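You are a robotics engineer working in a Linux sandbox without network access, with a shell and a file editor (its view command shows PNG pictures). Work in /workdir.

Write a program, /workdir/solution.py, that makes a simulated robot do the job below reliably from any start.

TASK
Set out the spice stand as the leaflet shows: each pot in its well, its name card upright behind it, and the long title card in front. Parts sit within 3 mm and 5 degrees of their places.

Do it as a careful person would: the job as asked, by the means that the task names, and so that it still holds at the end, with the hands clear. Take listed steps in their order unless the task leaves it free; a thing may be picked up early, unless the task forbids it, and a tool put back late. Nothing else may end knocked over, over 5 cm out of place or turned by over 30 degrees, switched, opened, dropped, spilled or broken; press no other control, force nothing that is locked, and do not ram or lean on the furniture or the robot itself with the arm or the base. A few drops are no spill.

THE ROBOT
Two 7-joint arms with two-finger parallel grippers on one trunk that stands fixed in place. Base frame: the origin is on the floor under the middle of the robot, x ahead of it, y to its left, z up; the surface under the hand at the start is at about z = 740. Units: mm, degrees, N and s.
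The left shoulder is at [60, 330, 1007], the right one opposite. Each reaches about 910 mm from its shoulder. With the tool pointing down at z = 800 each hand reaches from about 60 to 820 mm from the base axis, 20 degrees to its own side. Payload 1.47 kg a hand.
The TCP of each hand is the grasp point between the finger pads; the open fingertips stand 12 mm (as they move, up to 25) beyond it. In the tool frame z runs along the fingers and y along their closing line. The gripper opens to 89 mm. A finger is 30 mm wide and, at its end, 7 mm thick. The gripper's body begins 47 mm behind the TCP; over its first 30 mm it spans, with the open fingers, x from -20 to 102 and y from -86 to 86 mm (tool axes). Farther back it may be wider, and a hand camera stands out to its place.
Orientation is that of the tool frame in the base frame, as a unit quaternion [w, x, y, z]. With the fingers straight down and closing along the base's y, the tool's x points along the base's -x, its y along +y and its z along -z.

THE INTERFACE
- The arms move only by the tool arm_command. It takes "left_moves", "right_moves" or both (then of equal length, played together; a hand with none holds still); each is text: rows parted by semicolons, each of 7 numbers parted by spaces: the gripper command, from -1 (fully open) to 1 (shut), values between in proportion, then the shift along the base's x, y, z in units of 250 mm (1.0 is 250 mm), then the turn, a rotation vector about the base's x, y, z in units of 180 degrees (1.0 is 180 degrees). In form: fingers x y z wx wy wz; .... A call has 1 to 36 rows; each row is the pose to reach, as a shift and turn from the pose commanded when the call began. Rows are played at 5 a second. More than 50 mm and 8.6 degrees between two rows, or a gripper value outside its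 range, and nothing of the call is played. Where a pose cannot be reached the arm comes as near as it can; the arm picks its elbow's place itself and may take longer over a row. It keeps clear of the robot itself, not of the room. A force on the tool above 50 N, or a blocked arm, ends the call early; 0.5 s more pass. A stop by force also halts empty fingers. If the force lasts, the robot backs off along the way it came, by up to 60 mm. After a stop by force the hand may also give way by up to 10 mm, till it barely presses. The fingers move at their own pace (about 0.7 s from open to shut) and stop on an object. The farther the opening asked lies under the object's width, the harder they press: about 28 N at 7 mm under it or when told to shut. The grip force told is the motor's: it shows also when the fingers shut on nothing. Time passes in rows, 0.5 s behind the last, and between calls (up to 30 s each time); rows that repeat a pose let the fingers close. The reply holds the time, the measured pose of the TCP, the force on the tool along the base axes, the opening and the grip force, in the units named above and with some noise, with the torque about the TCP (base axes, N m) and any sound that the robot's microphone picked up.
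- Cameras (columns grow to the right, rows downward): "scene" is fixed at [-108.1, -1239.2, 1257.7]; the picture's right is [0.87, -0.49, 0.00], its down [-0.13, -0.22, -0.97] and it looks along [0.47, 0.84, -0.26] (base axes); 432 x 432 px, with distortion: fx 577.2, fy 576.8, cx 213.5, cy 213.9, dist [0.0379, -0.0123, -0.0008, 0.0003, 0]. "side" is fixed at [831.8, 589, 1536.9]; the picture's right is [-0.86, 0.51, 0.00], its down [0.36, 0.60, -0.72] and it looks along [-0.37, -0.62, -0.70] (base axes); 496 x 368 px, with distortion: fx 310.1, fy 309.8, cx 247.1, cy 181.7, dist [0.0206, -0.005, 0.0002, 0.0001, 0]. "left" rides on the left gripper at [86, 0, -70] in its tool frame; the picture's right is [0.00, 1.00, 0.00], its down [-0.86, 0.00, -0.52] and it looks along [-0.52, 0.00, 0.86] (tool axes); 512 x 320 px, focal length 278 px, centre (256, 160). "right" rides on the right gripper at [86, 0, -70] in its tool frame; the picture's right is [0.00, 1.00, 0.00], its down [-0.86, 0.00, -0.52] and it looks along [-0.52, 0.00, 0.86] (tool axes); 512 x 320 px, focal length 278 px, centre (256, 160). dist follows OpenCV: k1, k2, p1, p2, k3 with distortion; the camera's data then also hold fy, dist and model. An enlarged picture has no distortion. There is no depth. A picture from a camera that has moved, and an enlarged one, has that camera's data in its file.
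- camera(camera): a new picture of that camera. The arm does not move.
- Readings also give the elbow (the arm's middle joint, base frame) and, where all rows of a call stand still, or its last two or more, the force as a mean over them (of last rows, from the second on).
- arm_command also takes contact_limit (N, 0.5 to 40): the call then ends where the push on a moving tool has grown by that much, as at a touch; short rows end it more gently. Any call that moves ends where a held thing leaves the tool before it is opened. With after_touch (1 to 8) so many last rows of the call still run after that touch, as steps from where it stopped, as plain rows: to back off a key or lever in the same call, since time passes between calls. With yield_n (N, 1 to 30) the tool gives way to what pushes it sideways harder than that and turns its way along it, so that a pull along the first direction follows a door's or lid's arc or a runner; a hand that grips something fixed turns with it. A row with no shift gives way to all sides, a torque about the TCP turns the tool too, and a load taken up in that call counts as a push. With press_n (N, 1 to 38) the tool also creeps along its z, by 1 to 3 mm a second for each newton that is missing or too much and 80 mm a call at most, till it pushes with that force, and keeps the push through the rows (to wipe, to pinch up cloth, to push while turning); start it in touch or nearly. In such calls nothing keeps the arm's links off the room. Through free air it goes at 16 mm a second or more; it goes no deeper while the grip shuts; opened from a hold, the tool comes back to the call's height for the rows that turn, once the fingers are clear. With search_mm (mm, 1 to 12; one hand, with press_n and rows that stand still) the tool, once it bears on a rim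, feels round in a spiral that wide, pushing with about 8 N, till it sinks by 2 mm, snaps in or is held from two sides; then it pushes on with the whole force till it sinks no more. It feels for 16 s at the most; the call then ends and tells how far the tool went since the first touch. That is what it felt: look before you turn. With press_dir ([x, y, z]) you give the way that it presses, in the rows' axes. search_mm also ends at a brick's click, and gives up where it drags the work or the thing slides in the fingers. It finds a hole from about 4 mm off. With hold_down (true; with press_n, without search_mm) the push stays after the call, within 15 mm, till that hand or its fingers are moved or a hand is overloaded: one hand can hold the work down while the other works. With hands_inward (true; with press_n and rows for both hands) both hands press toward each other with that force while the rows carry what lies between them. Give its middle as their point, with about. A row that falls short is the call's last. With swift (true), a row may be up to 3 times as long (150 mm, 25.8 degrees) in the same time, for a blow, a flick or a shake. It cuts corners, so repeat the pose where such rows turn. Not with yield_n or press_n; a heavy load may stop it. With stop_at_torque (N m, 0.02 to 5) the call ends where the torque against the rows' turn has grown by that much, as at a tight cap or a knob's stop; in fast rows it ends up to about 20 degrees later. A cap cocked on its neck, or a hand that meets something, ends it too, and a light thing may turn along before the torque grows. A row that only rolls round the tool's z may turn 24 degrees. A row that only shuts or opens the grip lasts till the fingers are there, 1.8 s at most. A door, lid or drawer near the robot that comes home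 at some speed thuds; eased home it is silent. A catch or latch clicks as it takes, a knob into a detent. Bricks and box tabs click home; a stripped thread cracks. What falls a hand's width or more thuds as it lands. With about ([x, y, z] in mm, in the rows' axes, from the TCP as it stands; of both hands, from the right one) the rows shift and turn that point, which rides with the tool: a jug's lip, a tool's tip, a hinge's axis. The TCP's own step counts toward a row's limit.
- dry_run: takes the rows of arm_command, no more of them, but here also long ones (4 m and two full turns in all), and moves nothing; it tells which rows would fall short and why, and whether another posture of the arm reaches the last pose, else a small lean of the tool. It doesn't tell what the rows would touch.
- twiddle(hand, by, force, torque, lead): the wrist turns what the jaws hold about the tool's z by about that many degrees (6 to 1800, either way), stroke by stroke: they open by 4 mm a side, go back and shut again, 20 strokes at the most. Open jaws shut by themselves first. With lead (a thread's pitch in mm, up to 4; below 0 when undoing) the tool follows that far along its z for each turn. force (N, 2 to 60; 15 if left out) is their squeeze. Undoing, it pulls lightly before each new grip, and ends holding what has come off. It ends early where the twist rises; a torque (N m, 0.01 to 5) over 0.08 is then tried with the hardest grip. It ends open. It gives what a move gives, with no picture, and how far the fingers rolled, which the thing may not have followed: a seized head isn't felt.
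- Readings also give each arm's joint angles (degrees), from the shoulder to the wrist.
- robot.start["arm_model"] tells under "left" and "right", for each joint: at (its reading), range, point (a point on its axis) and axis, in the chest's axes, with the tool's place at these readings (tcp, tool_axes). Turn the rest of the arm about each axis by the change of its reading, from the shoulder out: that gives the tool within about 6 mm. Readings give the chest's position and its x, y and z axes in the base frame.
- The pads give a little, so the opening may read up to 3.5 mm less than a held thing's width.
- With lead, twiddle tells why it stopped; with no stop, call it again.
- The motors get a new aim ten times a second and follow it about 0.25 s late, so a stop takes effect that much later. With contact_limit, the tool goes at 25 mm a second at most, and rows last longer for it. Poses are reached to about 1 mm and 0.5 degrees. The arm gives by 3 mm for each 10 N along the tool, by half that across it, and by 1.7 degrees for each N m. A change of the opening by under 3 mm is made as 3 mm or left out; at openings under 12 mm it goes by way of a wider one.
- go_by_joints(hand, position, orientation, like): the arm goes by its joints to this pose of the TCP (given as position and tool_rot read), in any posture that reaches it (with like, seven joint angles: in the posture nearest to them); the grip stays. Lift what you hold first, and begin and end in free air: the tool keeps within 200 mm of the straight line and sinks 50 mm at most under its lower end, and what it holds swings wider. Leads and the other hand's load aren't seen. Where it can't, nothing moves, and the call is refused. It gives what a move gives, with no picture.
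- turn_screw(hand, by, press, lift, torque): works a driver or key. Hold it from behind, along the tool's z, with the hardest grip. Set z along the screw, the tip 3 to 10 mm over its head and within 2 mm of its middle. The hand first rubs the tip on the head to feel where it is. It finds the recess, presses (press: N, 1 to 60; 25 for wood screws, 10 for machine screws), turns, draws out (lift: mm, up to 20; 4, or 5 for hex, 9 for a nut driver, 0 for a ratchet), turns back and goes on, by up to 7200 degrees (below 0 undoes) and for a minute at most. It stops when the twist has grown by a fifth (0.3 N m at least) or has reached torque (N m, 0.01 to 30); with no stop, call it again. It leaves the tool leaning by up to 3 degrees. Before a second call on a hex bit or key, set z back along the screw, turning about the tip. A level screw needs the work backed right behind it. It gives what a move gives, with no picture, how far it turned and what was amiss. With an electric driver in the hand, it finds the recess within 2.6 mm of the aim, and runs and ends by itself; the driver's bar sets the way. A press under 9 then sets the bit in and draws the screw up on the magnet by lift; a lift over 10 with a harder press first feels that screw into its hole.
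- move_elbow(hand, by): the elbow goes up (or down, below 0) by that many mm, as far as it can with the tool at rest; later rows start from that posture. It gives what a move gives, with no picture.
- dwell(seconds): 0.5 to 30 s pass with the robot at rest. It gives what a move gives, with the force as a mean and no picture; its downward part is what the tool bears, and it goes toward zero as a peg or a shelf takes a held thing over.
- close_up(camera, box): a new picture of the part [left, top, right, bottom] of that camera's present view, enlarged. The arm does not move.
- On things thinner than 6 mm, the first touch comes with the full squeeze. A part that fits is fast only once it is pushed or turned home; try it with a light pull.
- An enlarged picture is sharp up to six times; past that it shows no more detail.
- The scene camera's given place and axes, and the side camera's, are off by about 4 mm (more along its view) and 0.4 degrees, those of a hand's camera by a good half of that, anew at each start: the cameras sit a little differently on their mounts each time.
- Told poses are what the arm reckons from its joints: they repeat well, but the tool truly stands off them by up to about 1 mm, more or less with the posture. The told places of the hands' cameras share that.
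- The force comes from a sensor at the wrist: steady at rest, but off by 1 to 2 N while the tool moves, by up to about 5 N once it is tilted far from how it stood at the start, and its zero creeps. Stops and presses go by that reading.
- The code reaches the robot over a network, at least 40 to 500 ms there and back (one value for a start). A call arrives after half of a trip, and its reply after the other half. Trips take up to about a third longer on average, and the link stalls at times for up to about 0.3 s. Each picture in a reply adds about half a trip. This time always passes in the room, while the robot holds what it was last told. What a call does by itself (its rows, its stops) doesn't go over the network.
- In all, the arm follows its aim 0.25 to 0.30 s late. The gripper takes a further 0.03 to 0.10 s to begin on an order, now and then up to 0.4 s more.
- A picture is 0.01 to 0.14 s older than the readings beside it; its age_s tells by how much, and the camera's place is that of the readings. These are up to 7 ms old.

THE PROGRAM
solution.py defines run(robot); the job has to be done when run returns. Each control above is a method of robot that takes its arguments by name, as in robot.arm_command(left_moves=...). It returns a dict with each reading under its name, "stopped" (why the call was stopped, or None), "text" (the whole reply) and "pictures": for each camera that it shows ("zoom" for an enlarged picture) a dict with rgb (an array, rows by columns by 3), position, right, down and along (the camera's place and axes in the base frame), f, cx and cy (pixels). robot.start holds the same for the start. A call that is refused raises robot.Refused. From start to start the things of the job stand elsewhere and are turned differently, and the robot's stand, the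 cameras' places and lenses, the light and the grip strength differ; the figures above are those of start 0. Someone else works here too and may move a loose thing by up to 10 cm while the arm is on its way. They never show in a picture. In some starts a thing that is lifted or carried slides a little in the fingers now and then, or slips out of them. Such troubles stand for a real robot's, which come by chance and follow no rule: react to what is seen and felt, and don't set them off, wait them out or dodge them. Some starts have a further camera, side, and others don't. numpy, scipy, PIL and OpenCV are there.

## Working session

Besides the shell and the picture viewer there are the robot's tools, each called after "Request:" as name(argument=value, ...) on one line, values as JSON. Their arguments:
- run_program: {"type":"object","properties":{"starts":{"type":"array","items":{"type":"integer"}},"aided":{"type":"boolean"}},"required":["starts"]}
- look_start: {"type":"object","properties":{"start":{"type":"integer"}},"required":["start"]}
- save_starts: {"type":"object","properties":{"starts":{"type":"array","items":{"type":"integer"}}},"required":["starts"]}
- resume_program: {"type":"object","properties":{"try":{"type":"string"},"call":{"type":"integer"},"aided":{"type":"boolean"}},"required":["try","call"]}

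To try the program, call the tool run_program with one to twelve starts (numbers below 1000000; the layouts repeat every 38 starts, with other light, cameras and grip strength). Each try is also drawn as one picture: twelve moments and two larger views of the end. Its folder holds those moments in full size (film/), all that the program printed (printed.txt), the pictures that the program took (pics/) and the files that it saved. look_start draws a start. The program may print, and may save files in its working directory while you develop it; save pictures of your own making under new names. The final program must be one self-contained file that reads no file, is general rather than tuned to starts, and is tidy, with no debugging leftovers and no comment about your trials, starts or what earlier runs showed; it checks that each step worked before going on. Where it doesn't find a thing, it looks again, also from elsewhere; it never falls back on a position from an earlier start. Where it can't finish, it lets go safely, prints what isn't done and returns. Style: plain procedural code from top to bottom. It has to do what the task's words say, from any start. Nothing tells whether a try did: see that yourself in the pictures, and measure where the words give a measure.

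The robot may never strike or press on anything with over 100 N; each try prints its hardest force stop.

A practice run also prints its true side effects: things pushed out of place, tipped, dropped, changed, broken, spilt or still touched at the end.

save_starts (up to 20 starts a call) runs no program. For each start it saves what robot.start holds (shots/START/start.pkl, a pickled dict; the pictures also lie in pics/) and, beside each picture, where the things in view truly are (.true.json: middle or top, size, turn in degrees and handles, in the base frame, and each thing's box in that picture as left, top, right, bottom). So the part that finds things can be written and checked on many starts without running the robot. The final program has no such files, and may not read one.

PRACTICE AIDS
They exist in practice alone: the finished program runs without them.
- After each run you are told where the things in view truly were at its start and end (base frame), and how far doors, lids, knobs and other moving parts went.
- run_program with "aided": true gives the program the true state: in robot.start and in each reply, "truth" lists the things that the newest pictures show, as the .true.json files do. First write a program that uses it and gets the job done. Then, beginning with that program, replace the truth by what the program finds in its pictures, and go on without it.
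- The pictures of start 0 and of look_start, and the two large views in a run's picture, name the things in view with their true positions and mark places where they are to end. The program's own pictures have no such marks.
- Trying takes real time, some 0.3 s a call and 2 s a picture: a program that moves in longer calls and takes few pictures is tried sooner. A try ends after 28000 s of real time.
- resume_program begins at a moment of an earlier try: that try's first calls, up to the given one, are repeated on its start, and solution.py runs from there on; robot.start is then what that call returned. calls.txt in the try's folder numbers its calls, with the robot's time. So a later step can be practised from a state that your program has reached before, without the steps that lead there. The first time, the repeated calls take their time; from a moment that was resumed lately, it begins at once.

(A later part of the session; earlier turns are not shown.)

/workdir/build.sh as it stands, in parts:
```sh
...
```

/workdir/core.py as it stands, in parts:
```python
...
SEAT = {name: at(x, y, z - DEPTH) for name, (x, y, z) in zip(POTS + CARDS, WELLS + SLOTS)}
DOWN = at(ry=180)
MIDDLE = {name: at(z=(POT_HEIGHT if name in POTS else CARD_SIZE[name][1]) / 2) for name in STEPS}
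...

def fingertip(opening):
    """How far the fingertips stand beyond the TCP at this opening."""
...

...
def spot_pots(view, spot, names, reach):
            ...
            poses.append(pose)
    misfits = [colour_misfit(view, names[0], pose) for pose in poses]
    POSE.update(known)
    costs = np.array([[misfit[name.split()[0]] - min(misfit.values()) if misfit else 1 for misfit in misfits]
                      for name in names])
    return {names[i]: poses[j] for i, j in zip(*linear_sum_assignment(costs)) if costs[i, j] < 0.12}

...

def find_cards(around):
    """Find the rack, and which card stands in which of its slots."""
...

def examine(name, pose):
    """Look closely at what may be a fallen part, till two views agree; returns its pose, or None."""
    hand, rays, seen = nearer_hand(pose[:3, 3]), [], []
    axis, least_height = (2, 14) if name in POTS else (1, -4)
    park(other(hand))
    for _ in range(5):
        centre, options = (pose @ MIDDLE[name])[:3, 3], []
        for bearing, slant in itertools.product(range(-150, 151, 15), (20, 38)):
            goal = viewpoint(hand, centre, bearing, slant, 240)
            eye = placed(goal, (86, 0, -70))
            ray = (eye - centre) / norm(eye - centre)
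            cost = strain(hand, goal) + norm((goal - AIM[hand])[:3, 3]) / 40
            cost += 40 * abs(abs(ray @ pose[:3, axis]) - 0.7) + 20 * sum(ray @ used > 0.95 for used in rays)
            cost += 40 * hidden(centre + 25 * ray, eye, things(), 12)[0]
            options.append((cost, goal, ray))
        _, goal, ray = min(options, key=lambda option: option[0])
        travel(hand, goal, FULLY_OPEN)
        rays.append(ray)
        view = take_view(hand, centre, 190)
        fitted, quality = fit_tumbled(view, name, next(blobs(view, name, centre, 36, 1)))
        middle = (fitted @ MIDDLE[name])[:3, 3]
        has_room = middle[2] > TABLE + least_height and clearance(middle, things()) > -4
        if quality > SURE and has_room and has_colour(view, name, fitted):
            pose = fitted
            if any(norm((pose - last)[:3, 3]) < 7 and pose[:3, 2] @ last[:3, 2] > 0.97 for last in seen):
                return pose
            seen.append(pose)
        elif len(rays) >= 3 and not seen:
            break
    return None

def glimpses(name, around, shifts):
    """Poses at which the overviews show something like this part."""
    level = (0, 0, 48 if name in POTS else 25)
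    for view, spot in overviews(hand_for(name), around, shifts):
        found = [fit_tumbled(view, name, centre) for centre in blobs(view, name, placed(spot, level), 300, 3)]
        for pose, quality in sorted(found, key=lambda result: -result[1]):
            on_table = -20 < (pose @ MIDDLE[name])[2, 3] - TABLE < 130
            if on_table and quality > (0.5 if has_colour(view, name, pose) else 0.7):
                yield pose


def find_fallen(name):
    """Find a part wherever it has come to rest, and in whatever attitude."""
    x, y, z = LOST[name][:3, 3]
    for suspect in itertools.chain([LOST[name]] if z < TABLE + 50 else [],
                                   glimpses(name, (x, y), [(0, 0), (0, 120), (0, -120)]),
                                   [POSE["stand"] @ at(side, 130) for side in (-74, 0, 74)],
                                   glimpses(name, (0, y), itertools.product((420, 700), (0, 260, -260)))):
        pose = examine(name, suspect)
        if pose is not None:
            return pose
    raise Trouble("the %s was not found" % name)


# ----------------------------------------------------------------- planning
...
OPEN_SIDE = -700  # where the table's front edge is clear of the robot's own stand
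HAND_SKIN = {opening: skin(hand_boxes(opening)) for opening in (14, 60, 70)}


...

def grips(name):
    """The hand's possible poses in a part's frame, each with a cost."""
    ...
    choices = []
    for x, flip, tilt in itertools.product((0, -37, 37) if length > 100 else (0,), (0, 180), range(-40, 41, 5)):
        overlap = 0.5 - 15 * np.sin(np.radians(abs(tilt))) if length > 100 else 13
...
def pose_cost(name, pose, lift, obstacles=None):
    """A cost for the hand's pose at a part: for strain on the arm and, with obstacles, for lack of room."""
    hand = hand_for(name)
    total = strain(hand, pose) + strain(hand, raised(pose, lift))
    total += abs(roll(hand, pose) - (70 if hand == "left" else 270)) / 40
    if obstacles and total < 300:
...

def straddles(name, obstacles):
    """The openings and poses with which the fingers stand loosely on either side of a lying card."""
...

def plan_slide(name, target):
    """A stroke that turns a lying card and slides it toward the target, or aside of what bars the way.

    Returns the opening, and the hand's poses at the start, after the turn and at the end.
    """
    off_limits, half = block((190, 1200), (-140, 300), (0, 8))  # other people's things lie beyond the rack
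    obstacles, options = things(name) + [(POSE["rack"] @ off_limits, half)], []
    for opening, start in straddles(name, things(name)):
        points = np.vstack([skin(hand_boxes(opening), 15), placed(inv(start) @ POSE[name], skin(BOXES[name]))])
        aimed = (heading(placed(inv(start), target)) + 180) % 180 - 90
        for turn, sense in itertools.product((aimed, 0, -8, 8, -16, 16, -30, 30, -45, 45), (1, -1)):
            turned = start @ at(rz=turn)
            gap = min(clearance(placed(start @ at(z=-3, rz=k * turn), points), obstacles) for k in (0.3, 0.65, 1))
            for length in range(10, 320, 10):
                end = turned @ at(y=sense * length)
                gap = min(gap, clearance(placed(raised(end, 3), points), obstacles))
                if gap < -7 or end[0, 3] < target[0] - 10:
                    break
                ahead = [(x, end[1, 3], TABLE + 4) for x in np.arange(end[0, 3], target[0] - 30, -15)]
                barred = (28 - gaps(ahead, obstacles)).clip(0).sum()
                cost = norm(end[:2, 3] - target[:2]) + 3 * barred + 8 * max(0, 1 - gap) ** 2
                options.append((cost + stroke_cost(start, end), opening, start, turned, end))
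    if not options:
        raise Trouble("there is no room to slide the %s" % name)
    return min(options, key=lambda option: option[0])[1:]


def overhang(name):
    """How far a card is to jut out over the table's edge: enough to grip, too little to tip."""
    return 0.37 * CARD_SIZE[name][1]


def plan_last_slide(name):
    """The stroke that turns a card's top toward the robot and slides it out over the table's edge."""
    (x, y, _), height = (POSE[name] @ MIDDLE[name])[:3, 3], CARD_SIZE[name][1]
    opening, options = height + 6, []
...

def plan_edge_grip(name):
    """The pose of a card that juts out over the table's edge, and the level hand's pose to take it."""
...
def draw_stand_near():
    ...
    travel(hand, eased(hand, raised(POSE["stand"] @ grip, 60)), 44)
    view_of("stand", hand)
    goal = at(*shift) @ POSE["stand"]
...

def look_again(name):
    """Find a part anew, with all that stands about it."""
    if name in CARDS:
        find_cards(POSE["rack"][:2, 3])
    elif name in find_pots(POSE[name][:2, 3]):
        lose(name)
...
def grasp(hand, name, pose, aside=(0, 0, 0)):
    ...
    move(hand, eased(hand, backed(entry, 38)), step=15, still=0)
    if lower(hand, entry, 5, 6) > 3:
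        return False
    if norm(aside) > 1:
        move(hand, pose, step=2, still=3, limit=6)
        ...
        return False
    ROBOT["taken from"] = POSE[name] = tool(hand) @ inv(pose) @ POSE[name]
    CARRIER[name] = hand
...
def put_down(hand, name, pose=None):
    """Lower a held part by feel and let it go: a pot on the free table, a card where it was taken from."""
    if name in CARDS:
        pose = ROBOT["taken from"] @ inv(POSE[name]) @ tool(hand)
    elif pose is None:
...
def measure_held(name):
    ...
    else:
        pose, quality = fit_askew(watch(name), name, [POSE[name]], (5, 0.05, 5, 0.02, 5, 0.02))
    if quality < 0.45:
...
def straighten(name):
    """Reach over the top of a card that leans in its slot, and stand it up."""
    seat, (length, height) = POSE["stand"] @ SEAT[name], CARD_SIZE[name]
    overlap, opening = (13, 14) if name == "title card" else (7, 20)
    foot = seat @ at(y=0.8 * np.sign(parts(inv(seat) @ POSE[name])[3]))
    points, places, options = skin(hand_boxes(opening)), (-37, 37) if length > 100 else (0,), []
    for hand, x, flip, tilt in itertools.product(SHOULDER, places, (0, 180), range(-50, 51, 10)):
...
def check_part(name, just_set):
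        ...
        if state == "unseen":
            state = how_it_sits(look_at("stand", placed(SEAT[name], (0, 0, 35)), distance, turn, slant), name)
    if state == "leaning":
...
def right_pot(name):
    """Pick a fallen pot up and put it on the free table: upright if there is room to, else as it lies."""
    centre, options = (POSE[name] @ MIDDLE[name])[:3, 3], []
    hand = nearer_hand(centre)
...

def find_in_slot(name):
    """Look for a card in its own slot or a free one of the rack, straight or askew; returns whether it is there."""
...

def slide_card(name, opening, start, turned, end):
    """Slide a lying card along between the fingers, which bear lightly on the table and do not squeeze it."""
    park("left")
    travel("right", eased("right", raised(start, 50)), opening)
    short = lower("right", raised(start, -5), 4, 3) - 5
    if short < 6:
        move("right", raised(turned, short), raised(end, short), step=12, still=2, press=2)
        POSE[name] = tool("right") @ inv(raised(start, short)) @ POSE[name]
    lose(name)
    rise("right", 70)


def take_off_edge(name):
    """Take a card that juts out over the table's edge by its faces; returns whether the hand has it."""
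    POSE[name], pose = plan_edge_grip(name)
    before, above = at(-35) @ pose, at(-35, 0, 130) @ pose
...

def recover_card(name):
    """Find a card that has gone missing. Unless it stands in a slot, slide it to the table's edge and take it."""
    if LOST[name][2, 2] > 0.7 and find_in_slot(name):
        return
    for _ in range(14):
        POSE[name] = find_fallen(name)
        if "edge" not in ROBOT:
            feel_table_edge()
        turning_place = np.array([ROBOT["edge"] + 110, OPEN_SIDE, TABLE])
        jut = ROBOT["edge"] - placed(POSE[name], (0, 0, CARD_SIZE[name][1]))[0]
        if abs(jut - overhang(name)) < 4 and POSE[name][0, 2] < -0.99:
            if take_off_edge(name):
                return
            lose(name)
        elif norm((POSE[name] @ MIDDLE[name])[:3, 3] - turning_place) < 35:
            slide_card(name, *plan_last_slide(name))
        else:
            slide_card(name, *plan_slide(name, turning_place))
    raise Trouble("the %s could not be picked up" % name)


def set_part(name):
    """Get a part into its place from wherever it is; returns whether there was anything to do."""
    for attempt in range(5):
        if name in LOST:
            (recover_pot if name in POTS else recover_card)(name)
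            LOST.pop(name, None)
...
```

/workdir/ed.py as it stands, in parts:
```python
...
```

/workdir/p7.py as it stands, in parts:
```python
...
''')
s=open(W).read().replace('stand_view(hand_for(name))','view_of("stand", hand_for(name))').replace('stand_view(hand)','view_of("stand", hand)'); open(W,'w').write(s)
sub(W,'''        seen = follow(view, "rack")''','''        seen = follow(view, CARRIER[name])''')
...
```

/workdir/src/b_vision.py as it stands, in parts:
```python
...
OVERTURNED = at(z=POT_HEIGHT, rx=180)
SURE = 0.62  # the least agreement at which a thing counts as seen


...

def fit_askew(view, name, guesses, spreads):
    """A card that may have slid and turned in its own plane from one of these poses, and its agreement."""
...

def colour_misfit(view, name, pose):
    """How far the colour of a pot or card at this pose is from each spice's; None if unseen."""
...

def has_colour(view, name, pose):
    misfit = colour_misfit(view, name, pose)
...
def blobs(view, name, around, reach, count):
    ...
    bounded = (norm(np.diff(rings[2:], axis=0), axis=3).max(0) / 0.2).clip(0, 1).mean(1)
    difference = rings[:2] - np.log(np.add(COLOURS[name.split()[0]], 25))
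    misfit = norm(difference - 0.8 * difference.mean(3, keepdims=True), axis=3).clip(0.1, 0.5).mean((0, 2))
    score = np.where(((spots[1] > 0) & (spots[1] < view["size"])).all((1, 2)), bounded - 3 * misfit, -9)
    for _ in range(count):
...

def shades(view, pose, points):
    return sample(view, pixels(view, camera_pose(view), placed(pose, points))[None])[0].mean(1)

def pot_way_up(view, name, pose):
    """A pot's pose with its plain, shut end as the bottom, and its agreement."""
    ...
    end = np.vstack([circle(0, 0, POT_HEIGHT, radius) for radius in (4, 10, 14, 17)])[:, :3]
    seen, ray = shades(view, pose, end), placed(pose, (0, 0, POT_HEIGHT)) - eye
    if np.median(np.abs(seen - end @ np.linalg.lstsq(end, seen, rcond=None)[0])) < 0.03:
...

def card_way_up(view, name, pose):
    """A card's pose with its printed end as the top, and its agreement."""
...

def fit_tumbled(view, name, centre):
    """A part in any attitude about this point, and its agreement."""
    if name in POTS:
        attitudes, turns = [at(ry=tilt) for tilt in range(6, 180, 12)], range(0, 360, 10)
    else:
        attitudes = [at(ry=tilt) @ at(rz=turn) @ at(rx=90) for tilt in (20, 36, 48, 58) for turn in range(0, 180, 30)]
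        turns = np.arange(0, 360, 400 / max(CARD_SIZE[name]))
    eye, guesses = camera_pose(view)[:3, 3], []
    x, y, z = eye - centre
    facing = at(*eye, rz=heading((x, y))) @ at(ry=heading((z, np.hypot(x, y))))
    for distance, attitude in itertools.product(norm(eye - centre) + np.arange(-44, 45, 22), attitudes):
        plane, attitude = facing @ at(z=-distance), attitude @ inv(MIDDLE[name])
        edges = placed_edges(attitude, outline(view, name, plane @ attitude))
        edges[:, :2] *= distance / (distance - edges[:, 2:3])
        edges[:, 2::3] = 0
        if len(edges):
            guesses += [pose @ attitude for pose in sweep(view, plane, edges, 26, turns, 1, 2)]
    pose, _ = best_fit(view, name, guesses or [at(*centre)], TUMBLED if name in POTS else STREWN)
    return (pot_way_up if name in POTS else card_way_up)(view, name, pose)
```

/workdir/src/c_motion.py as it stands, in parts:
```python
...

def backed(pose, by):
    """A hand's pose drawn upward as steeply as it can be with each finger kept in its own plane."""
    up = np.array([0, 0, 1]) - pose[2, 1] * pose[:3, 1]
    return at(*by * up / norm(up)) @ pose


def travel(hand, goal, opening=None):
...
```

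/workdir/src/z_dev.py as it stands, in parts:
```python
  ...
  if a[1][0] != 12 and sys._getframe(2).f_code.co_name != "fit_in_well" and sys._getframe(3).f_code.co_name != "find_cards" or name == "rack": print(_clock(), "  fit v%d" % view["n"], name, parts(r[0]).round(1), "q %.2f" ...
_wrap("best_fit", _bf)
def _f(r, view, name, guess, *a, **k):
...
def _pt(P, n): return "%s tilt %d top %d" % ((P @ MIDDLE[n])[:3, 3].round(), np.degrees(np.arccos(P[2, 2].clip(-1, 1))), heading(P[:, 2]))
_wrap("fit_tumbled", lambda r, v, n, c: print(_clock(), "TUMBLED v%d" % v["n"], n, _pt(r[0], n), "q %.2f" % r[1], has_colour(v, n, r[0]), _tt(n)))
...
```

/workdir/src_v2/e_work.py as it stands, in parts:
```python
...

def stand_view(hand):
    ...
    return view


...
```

View /workdir/v/a.png

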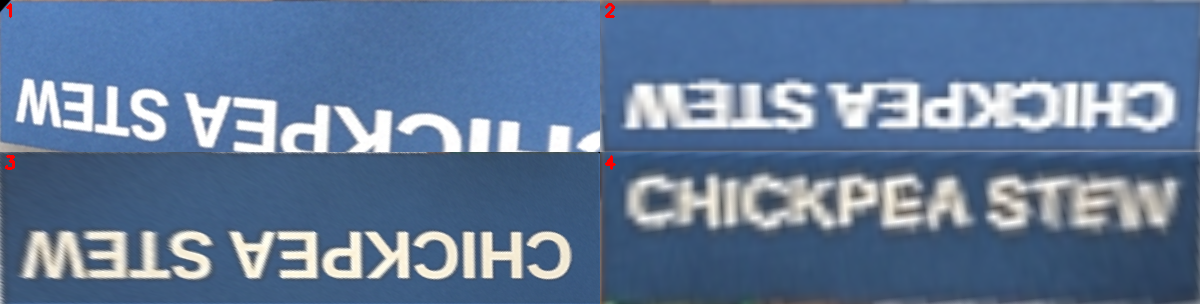

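```bash
cd /workdir && cp -r src src_v5 && cat > p11.py <<'EOF'
from ed import *
# ---- vision
subdef(B,'colour_misfit','''
def colour_misfits(seen):
    """How far these shades are from each of the known colours."""
    differences = seen[..., None, :] - np.log(np.add(list(COLOURS.values()), 25))
    return norm(differences - 0.8 * differences.mean(-1, keepdims=True), axis=-1)


def colour_excess(name, seen):
    """How much worse these shades suit a part's colour than the one that suits them best."""
    misfits = colour_misfits(seen)
    return misfits[..., list(COLOURS).index(name.split()[0])] - misfits.min(-1)


def shades(view, pose, points):
    return sample(view, pixels(view, camera_pose(view), placed(pose, points))[None])[0]


def plain_border(name, margin):
    """Points on a card's faces, this far inside its edges."""
    length, height = CARD_SIZE[name]
    return EDGES[name][:, :3] * (1 - 2 * margin / length, 1, 1 - 2 * margin / height) + (0, 0, margin)


def colour_doubt(view, name, pose):
    """How far the picture's colour at this pose is from the part's; 1 where it is unseen."""
    if name in POTS:
        points = np.vstack([circle(0, 0, POT_HEIGHT, 20.7), circle(0, 0, 28, POT_RADIUS)])[:, :3]
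    else:
        points = np.vstack([plain_border(name, margin) for margin in (3.5, 8)])
    points = points[in_sight(view, name, pose, points)]
    return colour_excess(name, np.median(shades(view, pose, points), axis=0)) if len(points) >= 10 else 1
''')
subdef(B,'has_colour','')
s=open(B).read(); i=s.rindex('def shades('); j=s.index('def pot_way_up'); open(B,'w').write(s[:i]+s[j:])
sub(B,'''    difference = rings[:2] - np.log(np.add(COLOURS[name.split()[0]], 25))
    misfit = norm(difference - 0.8 * difference.mean(3, keepdims=True), axis=3).clip(0.1, 0.5).mean((0, 2))
''','''    misfit = colour_misfits(rings[:2])[..., list(COLOURS).index(name.split()[0])].clip(0.1, 0.5).mean((0, 2))
''')
sub(B,'seen, ray = shades(view, pose, end), placed','seen, ray = shades(view, pose, end).mean(1), placed')
sub(B,'SURE = 0.62  # the least agreement at which a thing counts as seen','SURE = 0.62  # the least agreement at which a thing counts as seen\nALIKE = 0.12  # the most that a colour may be in doubt')
subdef(B,'card_way_up','')
subdef(B,'fit_tumbled','''
def fit_tumbled(view, name, centre):
    """A pot in any attitude about this point, and its agreement."""
    eye, guesses = camera_pose(view)[:3, 3], []
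    x, y, z = eye - centre
    facing = at(*eye, rz=heading((x, y))) @ at(ry=heading((z, np.hypot(x, y))))
    for distance, tilt in itertools.product(norm(eye - centre) + np.arange(-44, 45, 22), range(6, 180, 12)):
        plane, attitude = facing @ at(z=-distance), at(ry=tilt) @ inv(MIDDLE[name])
        edges = placed_edges(attitude, outline(view, name, plane @ attitude))
        edges[:, :2] *= distance / (distance - edges[:, 2:3])
        edges[:, 2::3] = 0
        if len(edges):
            guesses += [pose @ attitude for pose in sweep(view, plane, edges, 26, range(0, 360, 10), 1, 2)]
    return pot_way_up(view, name, best_fit(view, name, guesses or [at(*centre)], TUMBLED)[0])


def patches(view, name):
    """The four corners of each smooth patch of the picture that has this card's colour."""
    found = []
    for blur, limit in itertools.product((0.01, 1.5), (0.007, 0.012, 0.02, 0.035, 0.06, 0.12, 9)):
        image = cv2.GaussianBlur(view["image"], (0, 0), blur)
        mask = (colour_excess(name, image) < ALIKE) & (norm(np.gradient(image, axis=(0, 1)), axis=(0, 3)) < limit)
        mask = cv2.morphologyEx(mask.astype(np.uint8), cv2.MORPH_OPEN, np.ones((2, 2)))
        for contour in cv2.findContours(mask, cv2.RETR_LIST, cv2.CHAIN_APPROX_SIMPLE)[0]:
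            hull = cv2.convexHull(contour).astype(np.float32)
            if len(hull) < 4 or cv2.contourArea(hull) < (view["f"] / 20) ** 2:
                continue
            corners = cv2.approxPolyN(hull, 4).reshape(4, 2).astype(float) + 0.5
            outward = (corners - corners.mean(0)) * -np.sign(cv2.contourArea(contour, True))  # holes shrink
            corners += 2.5 * outward / (norm(outward, axis=1)[:, None] + 1e-9)
            if all(norm(corners[:, None] - known, axis=2).min(1).max() > 2.5 for known in found):
                found.append(corners)
    return found


def patch_poses(view, name):
    """The poses above the table in which the card would cover one of these patches."""
    face = np.array([(-0.5, 0), (0.5, 0), (0.5, 1), (-0.5, 1)]) * CARD_SIZE[name] @ np.eye(2, 3)
    for corners, first in itertools.product(patches(view, name), (0, 1)):
        rays = (np.roll(corners, first, 0) - view["centre"]) / view["f"]
        solutions = cv2.solvePnPGeneric(face, rays, np.eye(3), None, flags=cv2.SOLVEPNP_IPPE)[1:]
        for turn, shift, error in zip(*solutions) if solutions[0] else []:
            if error[0] * norm(shift) < 6 and norm(shift) < 650:
                pose = camera_pose(view) @ at(*shift[:, 0], *np.degrees(turn[:, 0])) @ at(rx=-90)
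                if -70 < centre_of(name, pose)[2] - TABLE < 150:
                    yield pose


def credit(view, name, pose, quality):
    """A card's agreement, less for what is hidden, off colour or seen edge on, and for resting on nothing."""
    ray = placed(inv(pose @ MIDDLE[name]), camera_pose(view)[:3, 3])
    border = plain_border(name, 2)
    border = border[border[:, 1] * np.copysign(1, ray[1]) > 0]
    shown = np.mean(in_sight(view, name, pose, border) & (colour_excess(name, shades(view, pose, border)) < ALIKE))
    above_slots = EDGES[name][EDGES[name][:, 2] > DEPTH * (pose[2, 2] > 0.5) - 1][::5, :3]
    sunk = -clearance(placed(pose, above_slots), things(name) + [TABLE_TOP])
    afloat = clearance(placed(pose, EDGES[name][::5, :3]), things(name) + [TABLE_TOP])
    quality *= (0.6 + 0.4 * shown) * min(1, shown / 0.6) * min(1, abs(ray[1]) / norm(ray) / 0.4)
    return quality - max(0, max(sunk, afloat) - 1 - 4 * norm(ray) / view["f"]) / 60


def card_way_up(view, name, pose):
    """A card's pose with its printed end as the top."""
    length, height = CARD_SIZE[name]
    text = list(itertools.product(np.linspace(-0.3, 0.3, 30) * length, [0], np.linspace(0.62, 0.88, 10) * height))
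    ways = pose, pose @ at(z=height, ry=180)
    return max(ways, key=lambda way: np.abs(np.diff(shades(view, way, text).mean(1))).mean())


def fit_strewn(view, name, guesses):
    """A card in any attitude anywhere in the view, or near one of these guesses, and its credit."""
    options = []
    for guess in [*guesses, *patch_poses(view, name)]:
        pose = card_way_up(view, name, fit(view, name, guess, STREWN, 4)[0])
        pose, quality = fit(view, name, pose, STREWN)
        options.append((pose, credit(view, name, pose, quality)))
    return max(options, key=lambda option: option[1], default=(at(), 0))
''')
subdef(B,'fit_askew','''
def fit_askew(view, name, guess):
    """A card that may have slid and turned in its own plane from this pose, and its agreement."""
    face = MIDDLE[name] @ at(rx=90)
    slid = sweep(view, guess @ face, placed_edges(inv(face), EDGES[name]), 25, np.arange(-30, 31, 1.5), 2, 1)
    fits = [fit(view, name, pose @ inv(face), (5, 0.05, 5, 0.02, 5, 0.02)) for pose in [guess @ face] + slid]
    return max(fits, key=lambda result: result[1] - norm((result[0] - guess)[:3, 3]) / 150)
''')
sub(W,'fit_askew(watch(name), name, [POSE[name]], (5, 0.05, 5, 0.02, 5, 0.02))','fit_askew(watch(name), name, POSE[name])')
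sub(A,'''def fingertip(''','''def centre_of(name, pose):
    return (pose @ MIDDLE[name])[:3, 3]


def fingertip(''')
# ---- motion
subdef(C,'backed','''
def backed(pose, by):
    """A hand's pose drawn back as steeply upward as it can be with each finger kept in its own plane."""
    way = np.array([0, 0, 1]) - pose[2, 1] * pose[:3, 1] if abs(pose[2, 1]) < 0.9 else -pose[:3, 2]
    return at(*by * way / norm(way)) @ pose
''')
# ---- finding
sub(D,'''    misfits = [colour_misfit(view, names[0], pose) for pose in poses]
    POSE.update(known)
    costs = np.array([[misfit[name.split()[0]] - min(misfit.values()) if misfit else 1 for misfit in misfits]
                      for name in names])
    return {names[i]: poses[j] for i, j in zip(*linear_sum_assignment(costs)) if costs[i, j] < 0.12}''','''    costs = np.array([[colour_doubt(view, name, pose) for pose in poses] for name in names])
    POSE.update(known)
    return {names[i]: poses[j] for i, j in zip(*linear_sum_assignment(costs)) if costs[i, j] < ALIKE}''')
subdef(D,'find_cards','''
def rack_views(around):
    """Overviews in which the rack has been found, by its rails and the top edges of its cards."""
    tops = [placed_edges(slot, EDGES[name][EDGES[name][:, 2] > CARD_SIZE[name][1] - 0.1])
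            for name, slot in RACK_SEAT.items()]
    for view, spot in overviews("right", around):
        note("rack", sweep(view, spot, np.vstack([EDGES["rack"]] + tops), 220, range(0, 360, 2), 1, 2)[0])
        if follow(view, "rack"):
            yield view
    raise Trouble("the rack and its cards were not made out")


def find_cards(around):
    """Find the rack, and which card stands in which of its slots."""
    POSE.update(RACK_SEAT, rack=at())
    CARRIER.update(dict.fromkeys(CARDS, "rack"))
    for view in rack_views(around):
        slots = [POSE.pop(name) for name in CARDS[:6]]
        costs = np.array([[colour_doubt(view, name, slot) for slot in slots] for name in CARDS[:6]])
        pairs = list(zip(*linear_sum_assignment(costs)))
        POSE.update({CARDS[i]: slots[j] for i, j in pairs})
        if all(costs[pair] < ALIKE for pair in pairs):
            return


def free_slots(name):
    """Where a fallen card may have come to stand: its own slot, and the empty ones of the rack."""
    slots = [POSE["rack"] @ slot for card, slot in RACK_SEAT.items() if CARD_SIZE[card] == CARD_SIZE[name]]
    slots = [slot for slot in slots if all(norm((slot - POSE[card])[:3, 3]) > 20 for card in load("rack"))]
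    return [("stand", POSE["stand"] @ SEAT[name])] + [("rack", slot) for slot in slots]


def fit_fallen(view, name, last):
    """A fallen part near its last pose, and how far that can be trusted."""
    if name in CARDS:
        slots = [slot @ at(rx=lean) for _, slot in free_slots(name) for lean in (0, -6, 6)]
        return fit_strewn(view, name, [last] + slots)
    pose, quality = fit_tumbled(view, name, next(blobs(view, name, centre_of(name, last), 36, 1)))
    has_room = centre_of(name, pose)[2] > TABLE + 14 and clearance(centre_of(name, pose), things()) > 0
    return pose, quality * (has_room and colour_doubt(view, name, pose) < ALIKE)
''')
sub(A,'''DOWN = at(ry=180)''','''RACK_SEAT = {name: at(x, y, BOARD) for name, (x, y, _) in zip(CARDS, RACK_SLOTS)}
DOWN = at(ry=180)''')
subdef(D,'examine','''
def examine(name, pose):
    """Look closely at what may be a fallen part, till two views agree; returns its pose, or None."""
    hand, rays, seen = nearer_hand(pose[:3, 3]), [], []
    axis, span = (2, 190) if name in POTS else (1, 130 + 2 * max(CARD_SIZE[name]))
    park(other(hand))
    for _ in range(6):
        centre, options = centre_of(name, pose), []
        for bearing, slant in itertools.product(range(-150, 151, 15), (20, 38)):
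            goal = viewpoint(hand, centre, bearing, slant, 240)
            eye = placed(goal, (86, 0, -70))
            ray = (eye - centre) / norm(eye - centre)
            cost = strain(hand, goal) + norm((goal - AIM[hand])[:3, 3]) / 40
            cost += 40 * abs(abs(ray @ pose[:3, axis]) - 0.7) + 20 * sum(ray @ used > 0.95 for used in rays)
            cost += 40 * hidden(centre + 25 * ray, eye, things(), 12)[0]
            options.append((cost, goal, ray))
        _, goal, ray = min(options, key=lambda option: option[0])
        travel(hand, goal, FULLY_OPEN)
        rays.append(ray)
        fitted, quality = fit_fallen(take_view(hand, centre, span), name, pose)
        if quality > SURE:
            pose = fitted
            if any(norm((pose - last)[:3, 3]) < 6 and pose[:3, 2] @ last[:3, 2] > 0.98 for last in seen):
                return pose
            seen.append(pose)
        elif len(rays) >= 3 and not seen:
            break
    return None
''')
subdef(D,'glimpses','''
def glimpses(name, around, shifts):
    """Poses at which the overviews show something like this part."""
    for view, spot in overviews(hand_for(name), around, shifts):
        if name in POTS:
            found = [fit_tumbled(view, name, centre) for centre in blobs(view, name, placed(spot, (0, 0, 48)), 300, 3)]
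        else:
            found = [fit_strewn(view, name, [])]
        for pose, quality in sorted(found, key=lambda result: -result[1]):
            on_table = -20 < centre_of(name, pose)[2] - TABLE < 130
            if on_table and quality > (0.5 if colour_doubt(view, name, pose) < ALIKE else 0.7):
                yield pose
''')
subdef(D,'find_fallen','''
def find_fallen(name):
    """Find a part wherever it has come to rest, and in whatever attitude."""
    x, y, z = LOST[name][:3, 3]
    below = [raised(LOST[name], min(0, TABLE + 50 - z) * 1.5)] if name in CARDS or z < TABLE + 50 else []
    for suspect in itertools.chain(below, glimpses(name, (x, y), [(0, 0), (0, 120), (0, -120)]),
                                   [POSE["stand"] @ at(side, 130) for side in (-74, 0, 74)],
                                   glimpses(name, (0, y), itertools.product((420, 700), (0, 260, -260)))):
        pose = examine(name, suspect)
        if pose is not None:
            return pose
    raise Trouble("the %s was not found" % name)
''')
sub(D,'''    below = [raised(LOST[name], min(0, TABLE + 50 - z) * 1.5)] if name in CARDS or z < TABLE + 50 else []''','''    below = [LOST[name]] if z < TABLE + 50 else [raised(LOST[name], TABLE + BOARD - z)] * (name in CARDS)''')
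# ---- planning
sub(W,'HAND_SKIN = {opening: skin(hand_boxes(opening)) for opening in (14, 60, 70)}','HAND_SKIN = {opening: skin(hand_boxes(opening)) for opening in (14, 60, 70)}\nAWKWARD = 250  # the cost from which a grip will not do')
subdef(W,'straddles','''
def straddles(name):
    """The openings and poses with which the fingers stand loosely on either side of a lying card."""
    card, obstacles = placed(POSE[name], skin(BOXES[name])), things(name)
    level_side = min(POSE[name][:3, 0], POSE[name][:3, 2], key=lambda side: abs(side[2]))
    lowest = card[:, 2].min() + 1 if card[:, 2].min() > TABLE + 6 else TABLE
    for bearing, aside in itertools.product(heading(level_side) + np.arange(0, 360, 90), holding_places(name)):
        x, y, z = centre_of(name, POSE[name] @ at(aside))
        opening = np.ptp(card @ at(rz=bearing)[:3, 0]) + 6
        points = skin(hand_boxes(opening))
        for height in np.arange(lowest, max(z, lowest + 1), 3):
            pose = straddle(x, y, height, bearing, opening)
            if opening < 80 and clearance(placed(raised(pose, 2), points), obstacles) > 0:
                yield opening, pose
                break


def on_table(pose, opening):
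    return pose[2, 3] - fingertip(opening) < TABLE + 1
''')
sub(W,'''def grips(name):''','''def holding_places(name):
    """Where along its length a card can be held."""
    return (0, -37, 37) if name == "title card" else (0,)


def grips(name):''')
sub(W,'itertools.product((0, -37, 37) if length > 100 else (0,), (0, 180)','itertools.product(holding_places(name), (0, 180)')
subdef(W,'plan_slide','''
def plan_slide(name, target):
    """A stroke that turns a lying card and slides it off what it lies on, or over the table toward the target.

    Returns the opening, and the hand's poses at the start, after the turn and at the end.
    """
    neighbours = block((420, 1200), (-1200, POSE["rack"][1, 3] - 185), (0, TABLE + 9))  # other people's things
    obstacles, options = things(name) + [neighbours], []
    for opening, start in straddles(name):
        card = placed(inv(start) @ POSE[name], skin(BOXES[name]))
        points = np.vstack([skin(hand_boxes(opening), 15), card]) - (0, 0, 3)
        least = min(0, clearance(placed(start, points), obstacles) - 1)
        aimed = (heading(placed(inv(start), target)) + 180) % 180 - 90
        for turn, sense in itertools.product((aimed, 0, -5, 5, -10, 10, -18, 18, -30, 30, -45, 45), (1, -1)):
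            turned = start @ at(rz=turn)
            gap = min(clearance(placed(start @ at(rz=k * turn), points), obstacles) for k in (0.25, 0.5, 0.75, 1))
            for length in range(8, 320, 8):
                end = turned @ at(y=sense * length)
                gap = min(gap, clearance(placed(end, points), obstacles))
                if gap < least or end[0, 3] < target[0] - 10:
                    break
                is_off = clearance(placed(end, card) * (1, 1, 0) + (0, 0, TABLE + 2), things(name)) > 2
                ahead = [(x, end[1, 3], TABLE + 1) for x in np.arange(end[0, 3], target[0] - 30, -15)]
                cost = norm(end[:2, 3] - target[:2]) + 3 * (28 - gaps(ahead, obstacles)).clip(0).sum()
                cost += stroke_cost(start, end) + 400 * (not is_off) + norm(card.mean(0)[:2])
                options.append((cost, opening, start, turned, end))
                if is_off and not on_table(start, opening):
                    break
    if not options:
        raise Trouble("there is no room to slide the %s" % name)
    return min(options, key=lambda option: option[0])[1:]
''')
subdef(W,'plan_edge_grip','''
def seating_cost(name, grip):
    return plan_seat(name, POSE["stand"], grip, things(name))[0]


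def plan_face_grip(name):
    """The card's pose and the hand's to take a fallen card by its faces from any side; None without room.

    Both faces carry the same print, so the card may count as turned round.
    """
    table = [block((ROBOT.get("edge", 0), 1200), (-1200, 900), (0, TABLE)),
             block((0, 1200), (OPEN_SIDE + 200, 900), (0, TABLE))]
    obstacles, options = things(name) + table, []
    for x, bearing, flip, bite in itertools.product(holding_places(name), range(0, 360, 10), (0, 180), (11, 16, 22)):
        aim = MIDDLE[name] @ at(x, ry=bearing) @ DOWN @ at(rz=flip)
        edge = placed(inv(aim), EDGES[name][:, :3])
        grip = aim @ at(z=edge[np.abs(edge[:, 0]) < 3, 2].min() + bite - fingertip(0))
        pose = POSE[name] @ grip
        if pose[2, 2] > 0.1 or strain("right", pose) > AWKWARD:
            continue
        way_in = [pose] + [raised(backed(pose, 38), by) for by in (0, 30, 60)]
        gap = min(clearance(placed(step, HAND_SKIN[14]), obstacles) for step in way_in)
        cost = strain("right", pose) + max(0, 5 - gap) ** 2 + 22 - bite + 10 * pose[2, 2] + abs(x) / 10
        for face, price in ((at(), 0), (at(rz=180), 15)) if gap > 1.5 else ():
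            seating = min(AWKWARD, seating_cost(name, face @ grip))
            options.append((cost + price + seating, POSE[name] @ face, pose))
    return min(options, key=lambda option: option[0])[1:] if options else None


def plan_lay_down(name):
    """The hand's pose that leans the card it holds on the open table."""
    card, options = placed(inv(tool("right")) @ POSE[name], skin(BOXES[name])), []
    for bearing, side in itertools.product(range(0, 360, 20), (45, -45)):
        pose = at(rz=bearing) @ at(rx=side) @ DOWN
        points = placed(pose, card)
        pose = at(*(360, OPEN_SIDE + 60) - points.mean(0)[:2], TABLE - points[:, 2].min()) @ pose
        options.append((strain("right", pose) + abs(roll("right", pose) - 180) / 10 - 20 * pose[0, 2], pose))
    return min(options, key=lambda option: option[0])[1]
''')
sub(W,'''    (x, y, _), height = (POSE[name] @ MIDDLE[name])[:3, 3], CARD_SIZE[name][1]''','''    (x, y, _), height = centre_of(name, POSE[name]), CARD_SIZE[name][1]''')
# ---- work
sub(W,'''        find_cards(POSE["rack"][:2, 3])
    elif name in find_pots''','''        next(rack_views(POSE["rack"][:2, 3]))
    elif name in find_pots''')
sub(W,'''    if lower(hand, entry, 5, 6) > 3:
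        return False''','''    lower(hand, entry, 5, 6)
    if norm((tool(hand) - entry)[:3, 3]) > 3.5:
        return False''')
sub(W,'''    ROBOT["taken from"] = POSE[name] = tool''','''    POSE[name] = tool''')
sub(W,'''    """Lower a held part by feel and let it go: a pot on the free table, a card where it was taken from."""
    if name in CARDS:
        pose = ROBOT["taken from"] @ inv(POSE[name]) @ tool(hand)''','''    """Lower a held part by feel onto the free table, and let it go."""
    if name in CARDS:
        pose = plan_lay_down(name)''')
sub(W,'''            look_again(name)
    raise Trouble("the %s could not be taken" % name)''','''            look_again(name)
    lose(name)
    raise Trouble("the %s could not be taken" % name)''')
sub(W,'''    hand = hand_for(name)
    for _ in range(5):
        post_other_hand(name)''','''    hand = hand_for(name)
    for _ in range(4):
        post_other_hand(name)''')
sub(W,'''    seat, (length, height) = POSE["stand"] @ SEAT[name], CARD_SIZE[name]''','''    seat, height = POSE["stand"] @ SEAT[name], CARD_SIZE[name][1]''')
sub(W,'''(-37, 37) if length > 100 else (0,), []''','''(-37, 37) if name == "title card" else (0,), []''')
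subdef(W,'look_at','''
def look_at_stand(target, distance, turn=0, slant=27):
    """A slanting view of a point of the stand, across its slots."""
    stand, options = POSE["stand"], []
    for hand, side in itertools.product(SHOULDER, (90, -90)):
        pose = viewpoint(hand, placed(stand, target), heading(stand[:, 0]) + side + turn, slant, distance)
        cost = strain(hand, pose) + norm((pose - tool(hand))[:3, 3]) / 40 + max(0, slack(hand, pose) - 330)
        options.append((cost + 100 * bool(load(hand)), hand, pose))
    _, hand, pose = min(options, key=lambda option: option[0])
    park(other(hand))
    travel(hand, pose, FULLY_OPEN)
    return stand_view(hand)
''')
sub(W,'look_at("stand", ','look_at_stand(')
subdef(W,'view_of','''
def stand_view(hand):
    """A new view of the stand, in which it has been measured again."""
    view = take_view(hand)
    if not follow(view, "stand"):
        raise Trouble("the stand is not where it was")
    return view
''')
sub(W,'view_of("stand", ','stand_view(')
sub(W,'centre, options = (POSE[name] @ MIDDLE[name])[:3, 3], []','centre, options = centre_of(name, POSE[name]), []')
subdef(W,'find_in_slot','')
subdef(W,'slide_card','''
def slide_card(name, opening, start, turned, end):
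    """Slide a lying card along between the fingers, which stand loosely about it and do not squeeze it."""
    park("left")
    travel("right", eased("right", raised(start, 50)), opening)
    short = max(-1, lower("right", raised(start, -4), 4, 3) - 4)
    if short < 4:
        if on_table(start, opening):
            move("right", raised(turned, short), raised(end, short), step=12, still=2, press=2)
        else:
            move("right", *(raised(pose, short + 1) for pose in (start, turned, end)), step=5, still=2, limit=3)
        POSE[name] = tool("right") @ inv(raised(start, short)) @ POSE[name]
    lose(name)
    rise("right", 70)
''')
subdef(W,'take_off_edge','''
def take_by_faces(name, pose):
    """Pick a fallen card up; returns whether the hand has it so that it can be seated."""
    park("left")
    travel("right", eased("right", raised(backed(pose, 38), 40)), 14)
    if not grasp("right", name, pose):
        move("right", backed(pose, 38), raised(backed(pose, 38), 60), step=10)
        lose(name)
    elif seating_cost(name, inv(POSE[name]) @ tool("right")) >= AWKWARD:
        put_down("right", name)
    park("right")
    return name in CARRIER
''')
subdef(W,'recover_card','''
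def recover_card(name):
    """Find a card that has gone missing and take it; one that lies flat is slid over the table's edge for that."""
    look_again(name)
    for _ in range(14):
        pose = find_fallen(name)
        pose = POSE[name] = pose if pose[:3, 0] @ LOST[name][:3, 0] > 0 else pose @ at(rz=180)
        for carrier, slot in free_slots(name):
            if norm((pose - slot)[:3, 3]) < 4 and pose[2, 2] > 0.98 and abs(pose[2, 0]) < 0.05:
                POSE[name], CARRIER[name] = slot, carrier
                return
        grip = plan_face_grip(name)
        if grip:
            POSE[name], pose = grip
            if take_by_faces(name, pose):
                return
            continue
        if "edge" not in ROBOT:
            feel_table_edge()
        turning_place = np.array([ROBOT["edge"] + 100, OPEN_SIDE, TABLE])
        if norm(centre_of(name, pose) - turning_place + (40, 0, 0)) < 75:
            slide_card(name, *plan_last_slide(name))
        else:
            slide_card(name, *plan_slide(name, turning_place))
    raise Trouble("the %s could not be picked up" % name)
''')
# ---- dev
s=open(Z).read()
s=s.replace('''_wrap("fit_tumbled", lambda r, v, n, c: print(_clock(), "TUMBLED v%d" % v["n"], n, _pt(r[0], n), "q %.2f" % r[1], has_colour(v, n, r[0]), _tt(n)))''','''for _f in ("fit_tumbled", "fit_strewn"): _wrap(_f, lambda r, v, n, c: print(_clock(), "TUMBLED v%d" % v["n"], n, _pt(r[0], n), "q %.2f" % r[1], colour_doubt(v, n, r[0]) < ALIKE, _tt(n)))''')
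s=s.replace('''_wrap("plan_edge_grip", lambda r, n: print(_clock(), "EDGEGRIP", r[1][:3, 3].round(), r[1][:3, 2], r[1][:3, 0]))''','''_wrap("plan_face_grip", lambda r, n: r and print(_clock(), "FACEGRIP", r[1][:3, 3].round(), r[1][:3, 2], r[1][:3, 0], "in card", (inv(r[0]) @ r[1])[:3, 3].round(), (inv(r[0]) @ r[1])[:3, 2], "seat %d" % seating_cost(n, inv(r[0]) @ r[1])))
_wrap("put_down", None, lambda h, n, *a: print(_clock(), "PUTDOWN", n))
_wrap("recover_card", lambda r, n: print(_clock(), "RECOVERED", n, CARRIER.get(n)))
_T0 = _tm.time()
class _Late(Exception): pass
def _dog(*a, **k):
    if _tm.time() - _T0 > 1300: raise _Late("watchdog")
_wrap("take_view", None, _dog)''')
s=s.replace('''_wrap("best_fit", _bf)''','''_wrap("best_fit", _bf)''')
open(Z,'w').write(s)
EOF
python3 p11.py && ./build.sh && grep -n "colour_misfit(\|has_colour\|view_of\|taken from" src/*.py; cat > e22.py <<'EOF'
from dv import *
ok=0;S=pickle.load(open('cardset.pkl','rb'))
for run,n,name,c,t,close in S:
    v=lv(run,n); POSE.pop(name,None); t0=time.time(); p,m=fit_strewn(v,name,[])
    e=norm(centre_of(name,p)-c); et=abs(np.degrees(np.arccos(p[2,2].clip(-1,1)))-t)
    good=e<(5 if close else 30); ok+=good
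    if not good or m<0.7 or et>8: print(run[9:],n,name[:4],'C' if close else 'O','m %.2f err %.0f tilt %.0f %.1fs'%(m,e,et,time.time()-t0),'' if good else 'BAD')
print(ok,len(S))
EOF
time python3 e22.py
```

```text
1874 solution.py
src/e_work.py:141:    """The cost and the hand's pose to put a pot down as near upright as can be; grip is taken from its middle."""
10 63 papr O m 0.74 err 17 tilt 64 1.8s 
10 70 papr O m 0.64 err 59 tilt 37 1.4s BAD
10 86 papr C m 0.61 err 33 tilt 84 1.8s BAD
10 87 papr C m 0.30 err 6 tilt 2 1.7s BAD
10 95 papr C m 0.29 err 30 tilt 26 1.9s BAD
2 64 titl O m 0.97 err 2 tilt 9 1.5s 
2 65 titl C m 0.91 err 5 tilt 1 1.4s BAD
2 66 titl C m 0.87 err 9 tilt 2 1.7s BAD
2 67 titl C m 0.65 err 21 tilt 5 1.4s BAD
2 68 titl C m 0.11 err 59 tilt 32 1.4s BAD
3 48 papr O m 0.31 err 53 tilt 12 1.2s BAD
3 49 papr C m 0.72 err 6 tilt 4 1.6s BAD
3 51 papr C m 0.65 err 10 tilt 1 1.8s BAD
3 62 papr O m 0.21 err 31 tilt 87 1.2s BAD
3 76 papr O m 0.17 err 10 tilt 98 1.3s 
6 33 pepp O m 0.41 err 16 tilt 17 2.9s 
6 45 pepp C m 0.66 err 15 tilt 18 2.1s BAD
7 35 salt O m 0.57 err 403 tilt 11 4.6s BAD
7 59 pepp O m 0.72 err 14 tilt 10 2.8s 
7 65 pepp O m 0.63 err 8 tilt 11 3.0s 
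7 67 pepp C m 0.62 err 23 tilt 24 1.7s BAD
7 74 pepp O m 0.68 err 25 tilt 10 3.0s 
8 65 titl C m 0.44 err 48 tilt 33 1.4s BAD
8 67 titl C m -0.79 err 122 tilt 16 1.3s BAD
8 71 titl C m 0.30 err 52 tilt 26 1.5s BAD
83 101
real	3m20.157s
user	3m5.217s
sys	0m15.133s
```

```bash
cd /workdir && ls && wc -l src/*.py && cat build.sh && cat hook_drop.py
```

```text
__pycache__
build.sh
cardset.pkl
cols.pkl
core.py
dims.py
dv.py
e1.py
e10.py
e11.py
e12.py
e13.py
e14.py
e15.py
e16.py
e17.py
e18.py
e19.py
e2.py
e20.py
e21.py
e22.py
e3.py
e4.py
e5.py
e6.py
e7.py
e8.py
e9.py
ed.py
efit.py
exp.py
final_1.py
hook_drop.py
judge.py
kin.py
lg.sh
lib0.py
lib1.py
mk6.sh
mkset.py
mont.py
p1.py
p10.py
p11.py
p2.py
p3.py
p4.py
p5.py
p6.py
p7.py
p8.py
p9.py
pics
prog.py
rect.py
runs
shots
solution.py
src
src_v1
src_v2
src_v3
src_v4
src_v5
start0
t1.py
t10.py
t11.py
t12.py
t13.py
t14.py
t15.py
t16.py
t17.py
t2.py
t20.py
t3.py
t4.py
t5.py
t6.py
t7.py
t8.py
t9.py
tools_truth.py
v
x1.py
x10.py
x11.py
x12.py
x13.py
x14.py
x2.py
x3.py
x4.py
x5.py
x6.py
x7.py
x8.py
x9.py
  207 src/a_model.py
  324 src/b_vision.py
  242 src/c_motion.py
  207 src/d_find.py
  789 src/e_work.py
  105 src/z_dev.py
 1874 total
#!/bin/bash
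cd /workdir; cat src/[a-e]_*.py > core.py
if [ "$1" = final ]; then cp core.py solution.py; else cat core.py src/z_dev.py > solution.py; fi
python3 -m py_compile solution.py && wc -l solution.py

# ======== practice drops
import sys as _sys
_DR = {}
_move0 = move
def move(hand, *goals, **k):
    if not _DR:
        rng = _DR["rng"] = np.random.default_rng(int(abs(sum(ROBOT["robot"].start["left_position"]) * 1000)))
        pool = POOL
        _DR["plan"] = {str(n): (int(rng.integers(0, 2)), rng.uniform(0.0, 1.0)) for n in rng.choice(pool, NDROP, replace=False)}
        print("DROPPLAN", _DR["plan"])
    names = load(hand)
    f = _sys._getframe(1)
    if names and names[0] in _DR["plan"] and f.f_code.co_name == "travel" and goals:
        leg, frac = _DR["plan"][names[0]]
        vertical = norm((goals[0] - AIM[hand])[:2, 3]) < 5 and goals[0][2, 3] > AIM[hand][2, 3]
        if (leg == 0 and vertical) or not vertical:
            if leg == 0: frac = 0.4 + 0.6 * frac if vertical else 0.1 * frac
            P = path(hand, AIM[hand], goals[0], 3)
            del _DR["plan"][names[0]]
            _move0(hand, P[int(frac * (len(P) - 1))], step=20, still=1)
            print(_clock(), "DROP", names[0], POSE[names[0]][:3, 3].round())
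            _move0(hand, opening=width(hand) + 5, still=4)
            AIM[hand] = tool(hand); lose(names[0])
            print(_clock(), "LANDED", _tt(names[0]))
            raise Trouble("the %s was let fall" % names[0])
    return _move0(hand, *goals, **k)
```

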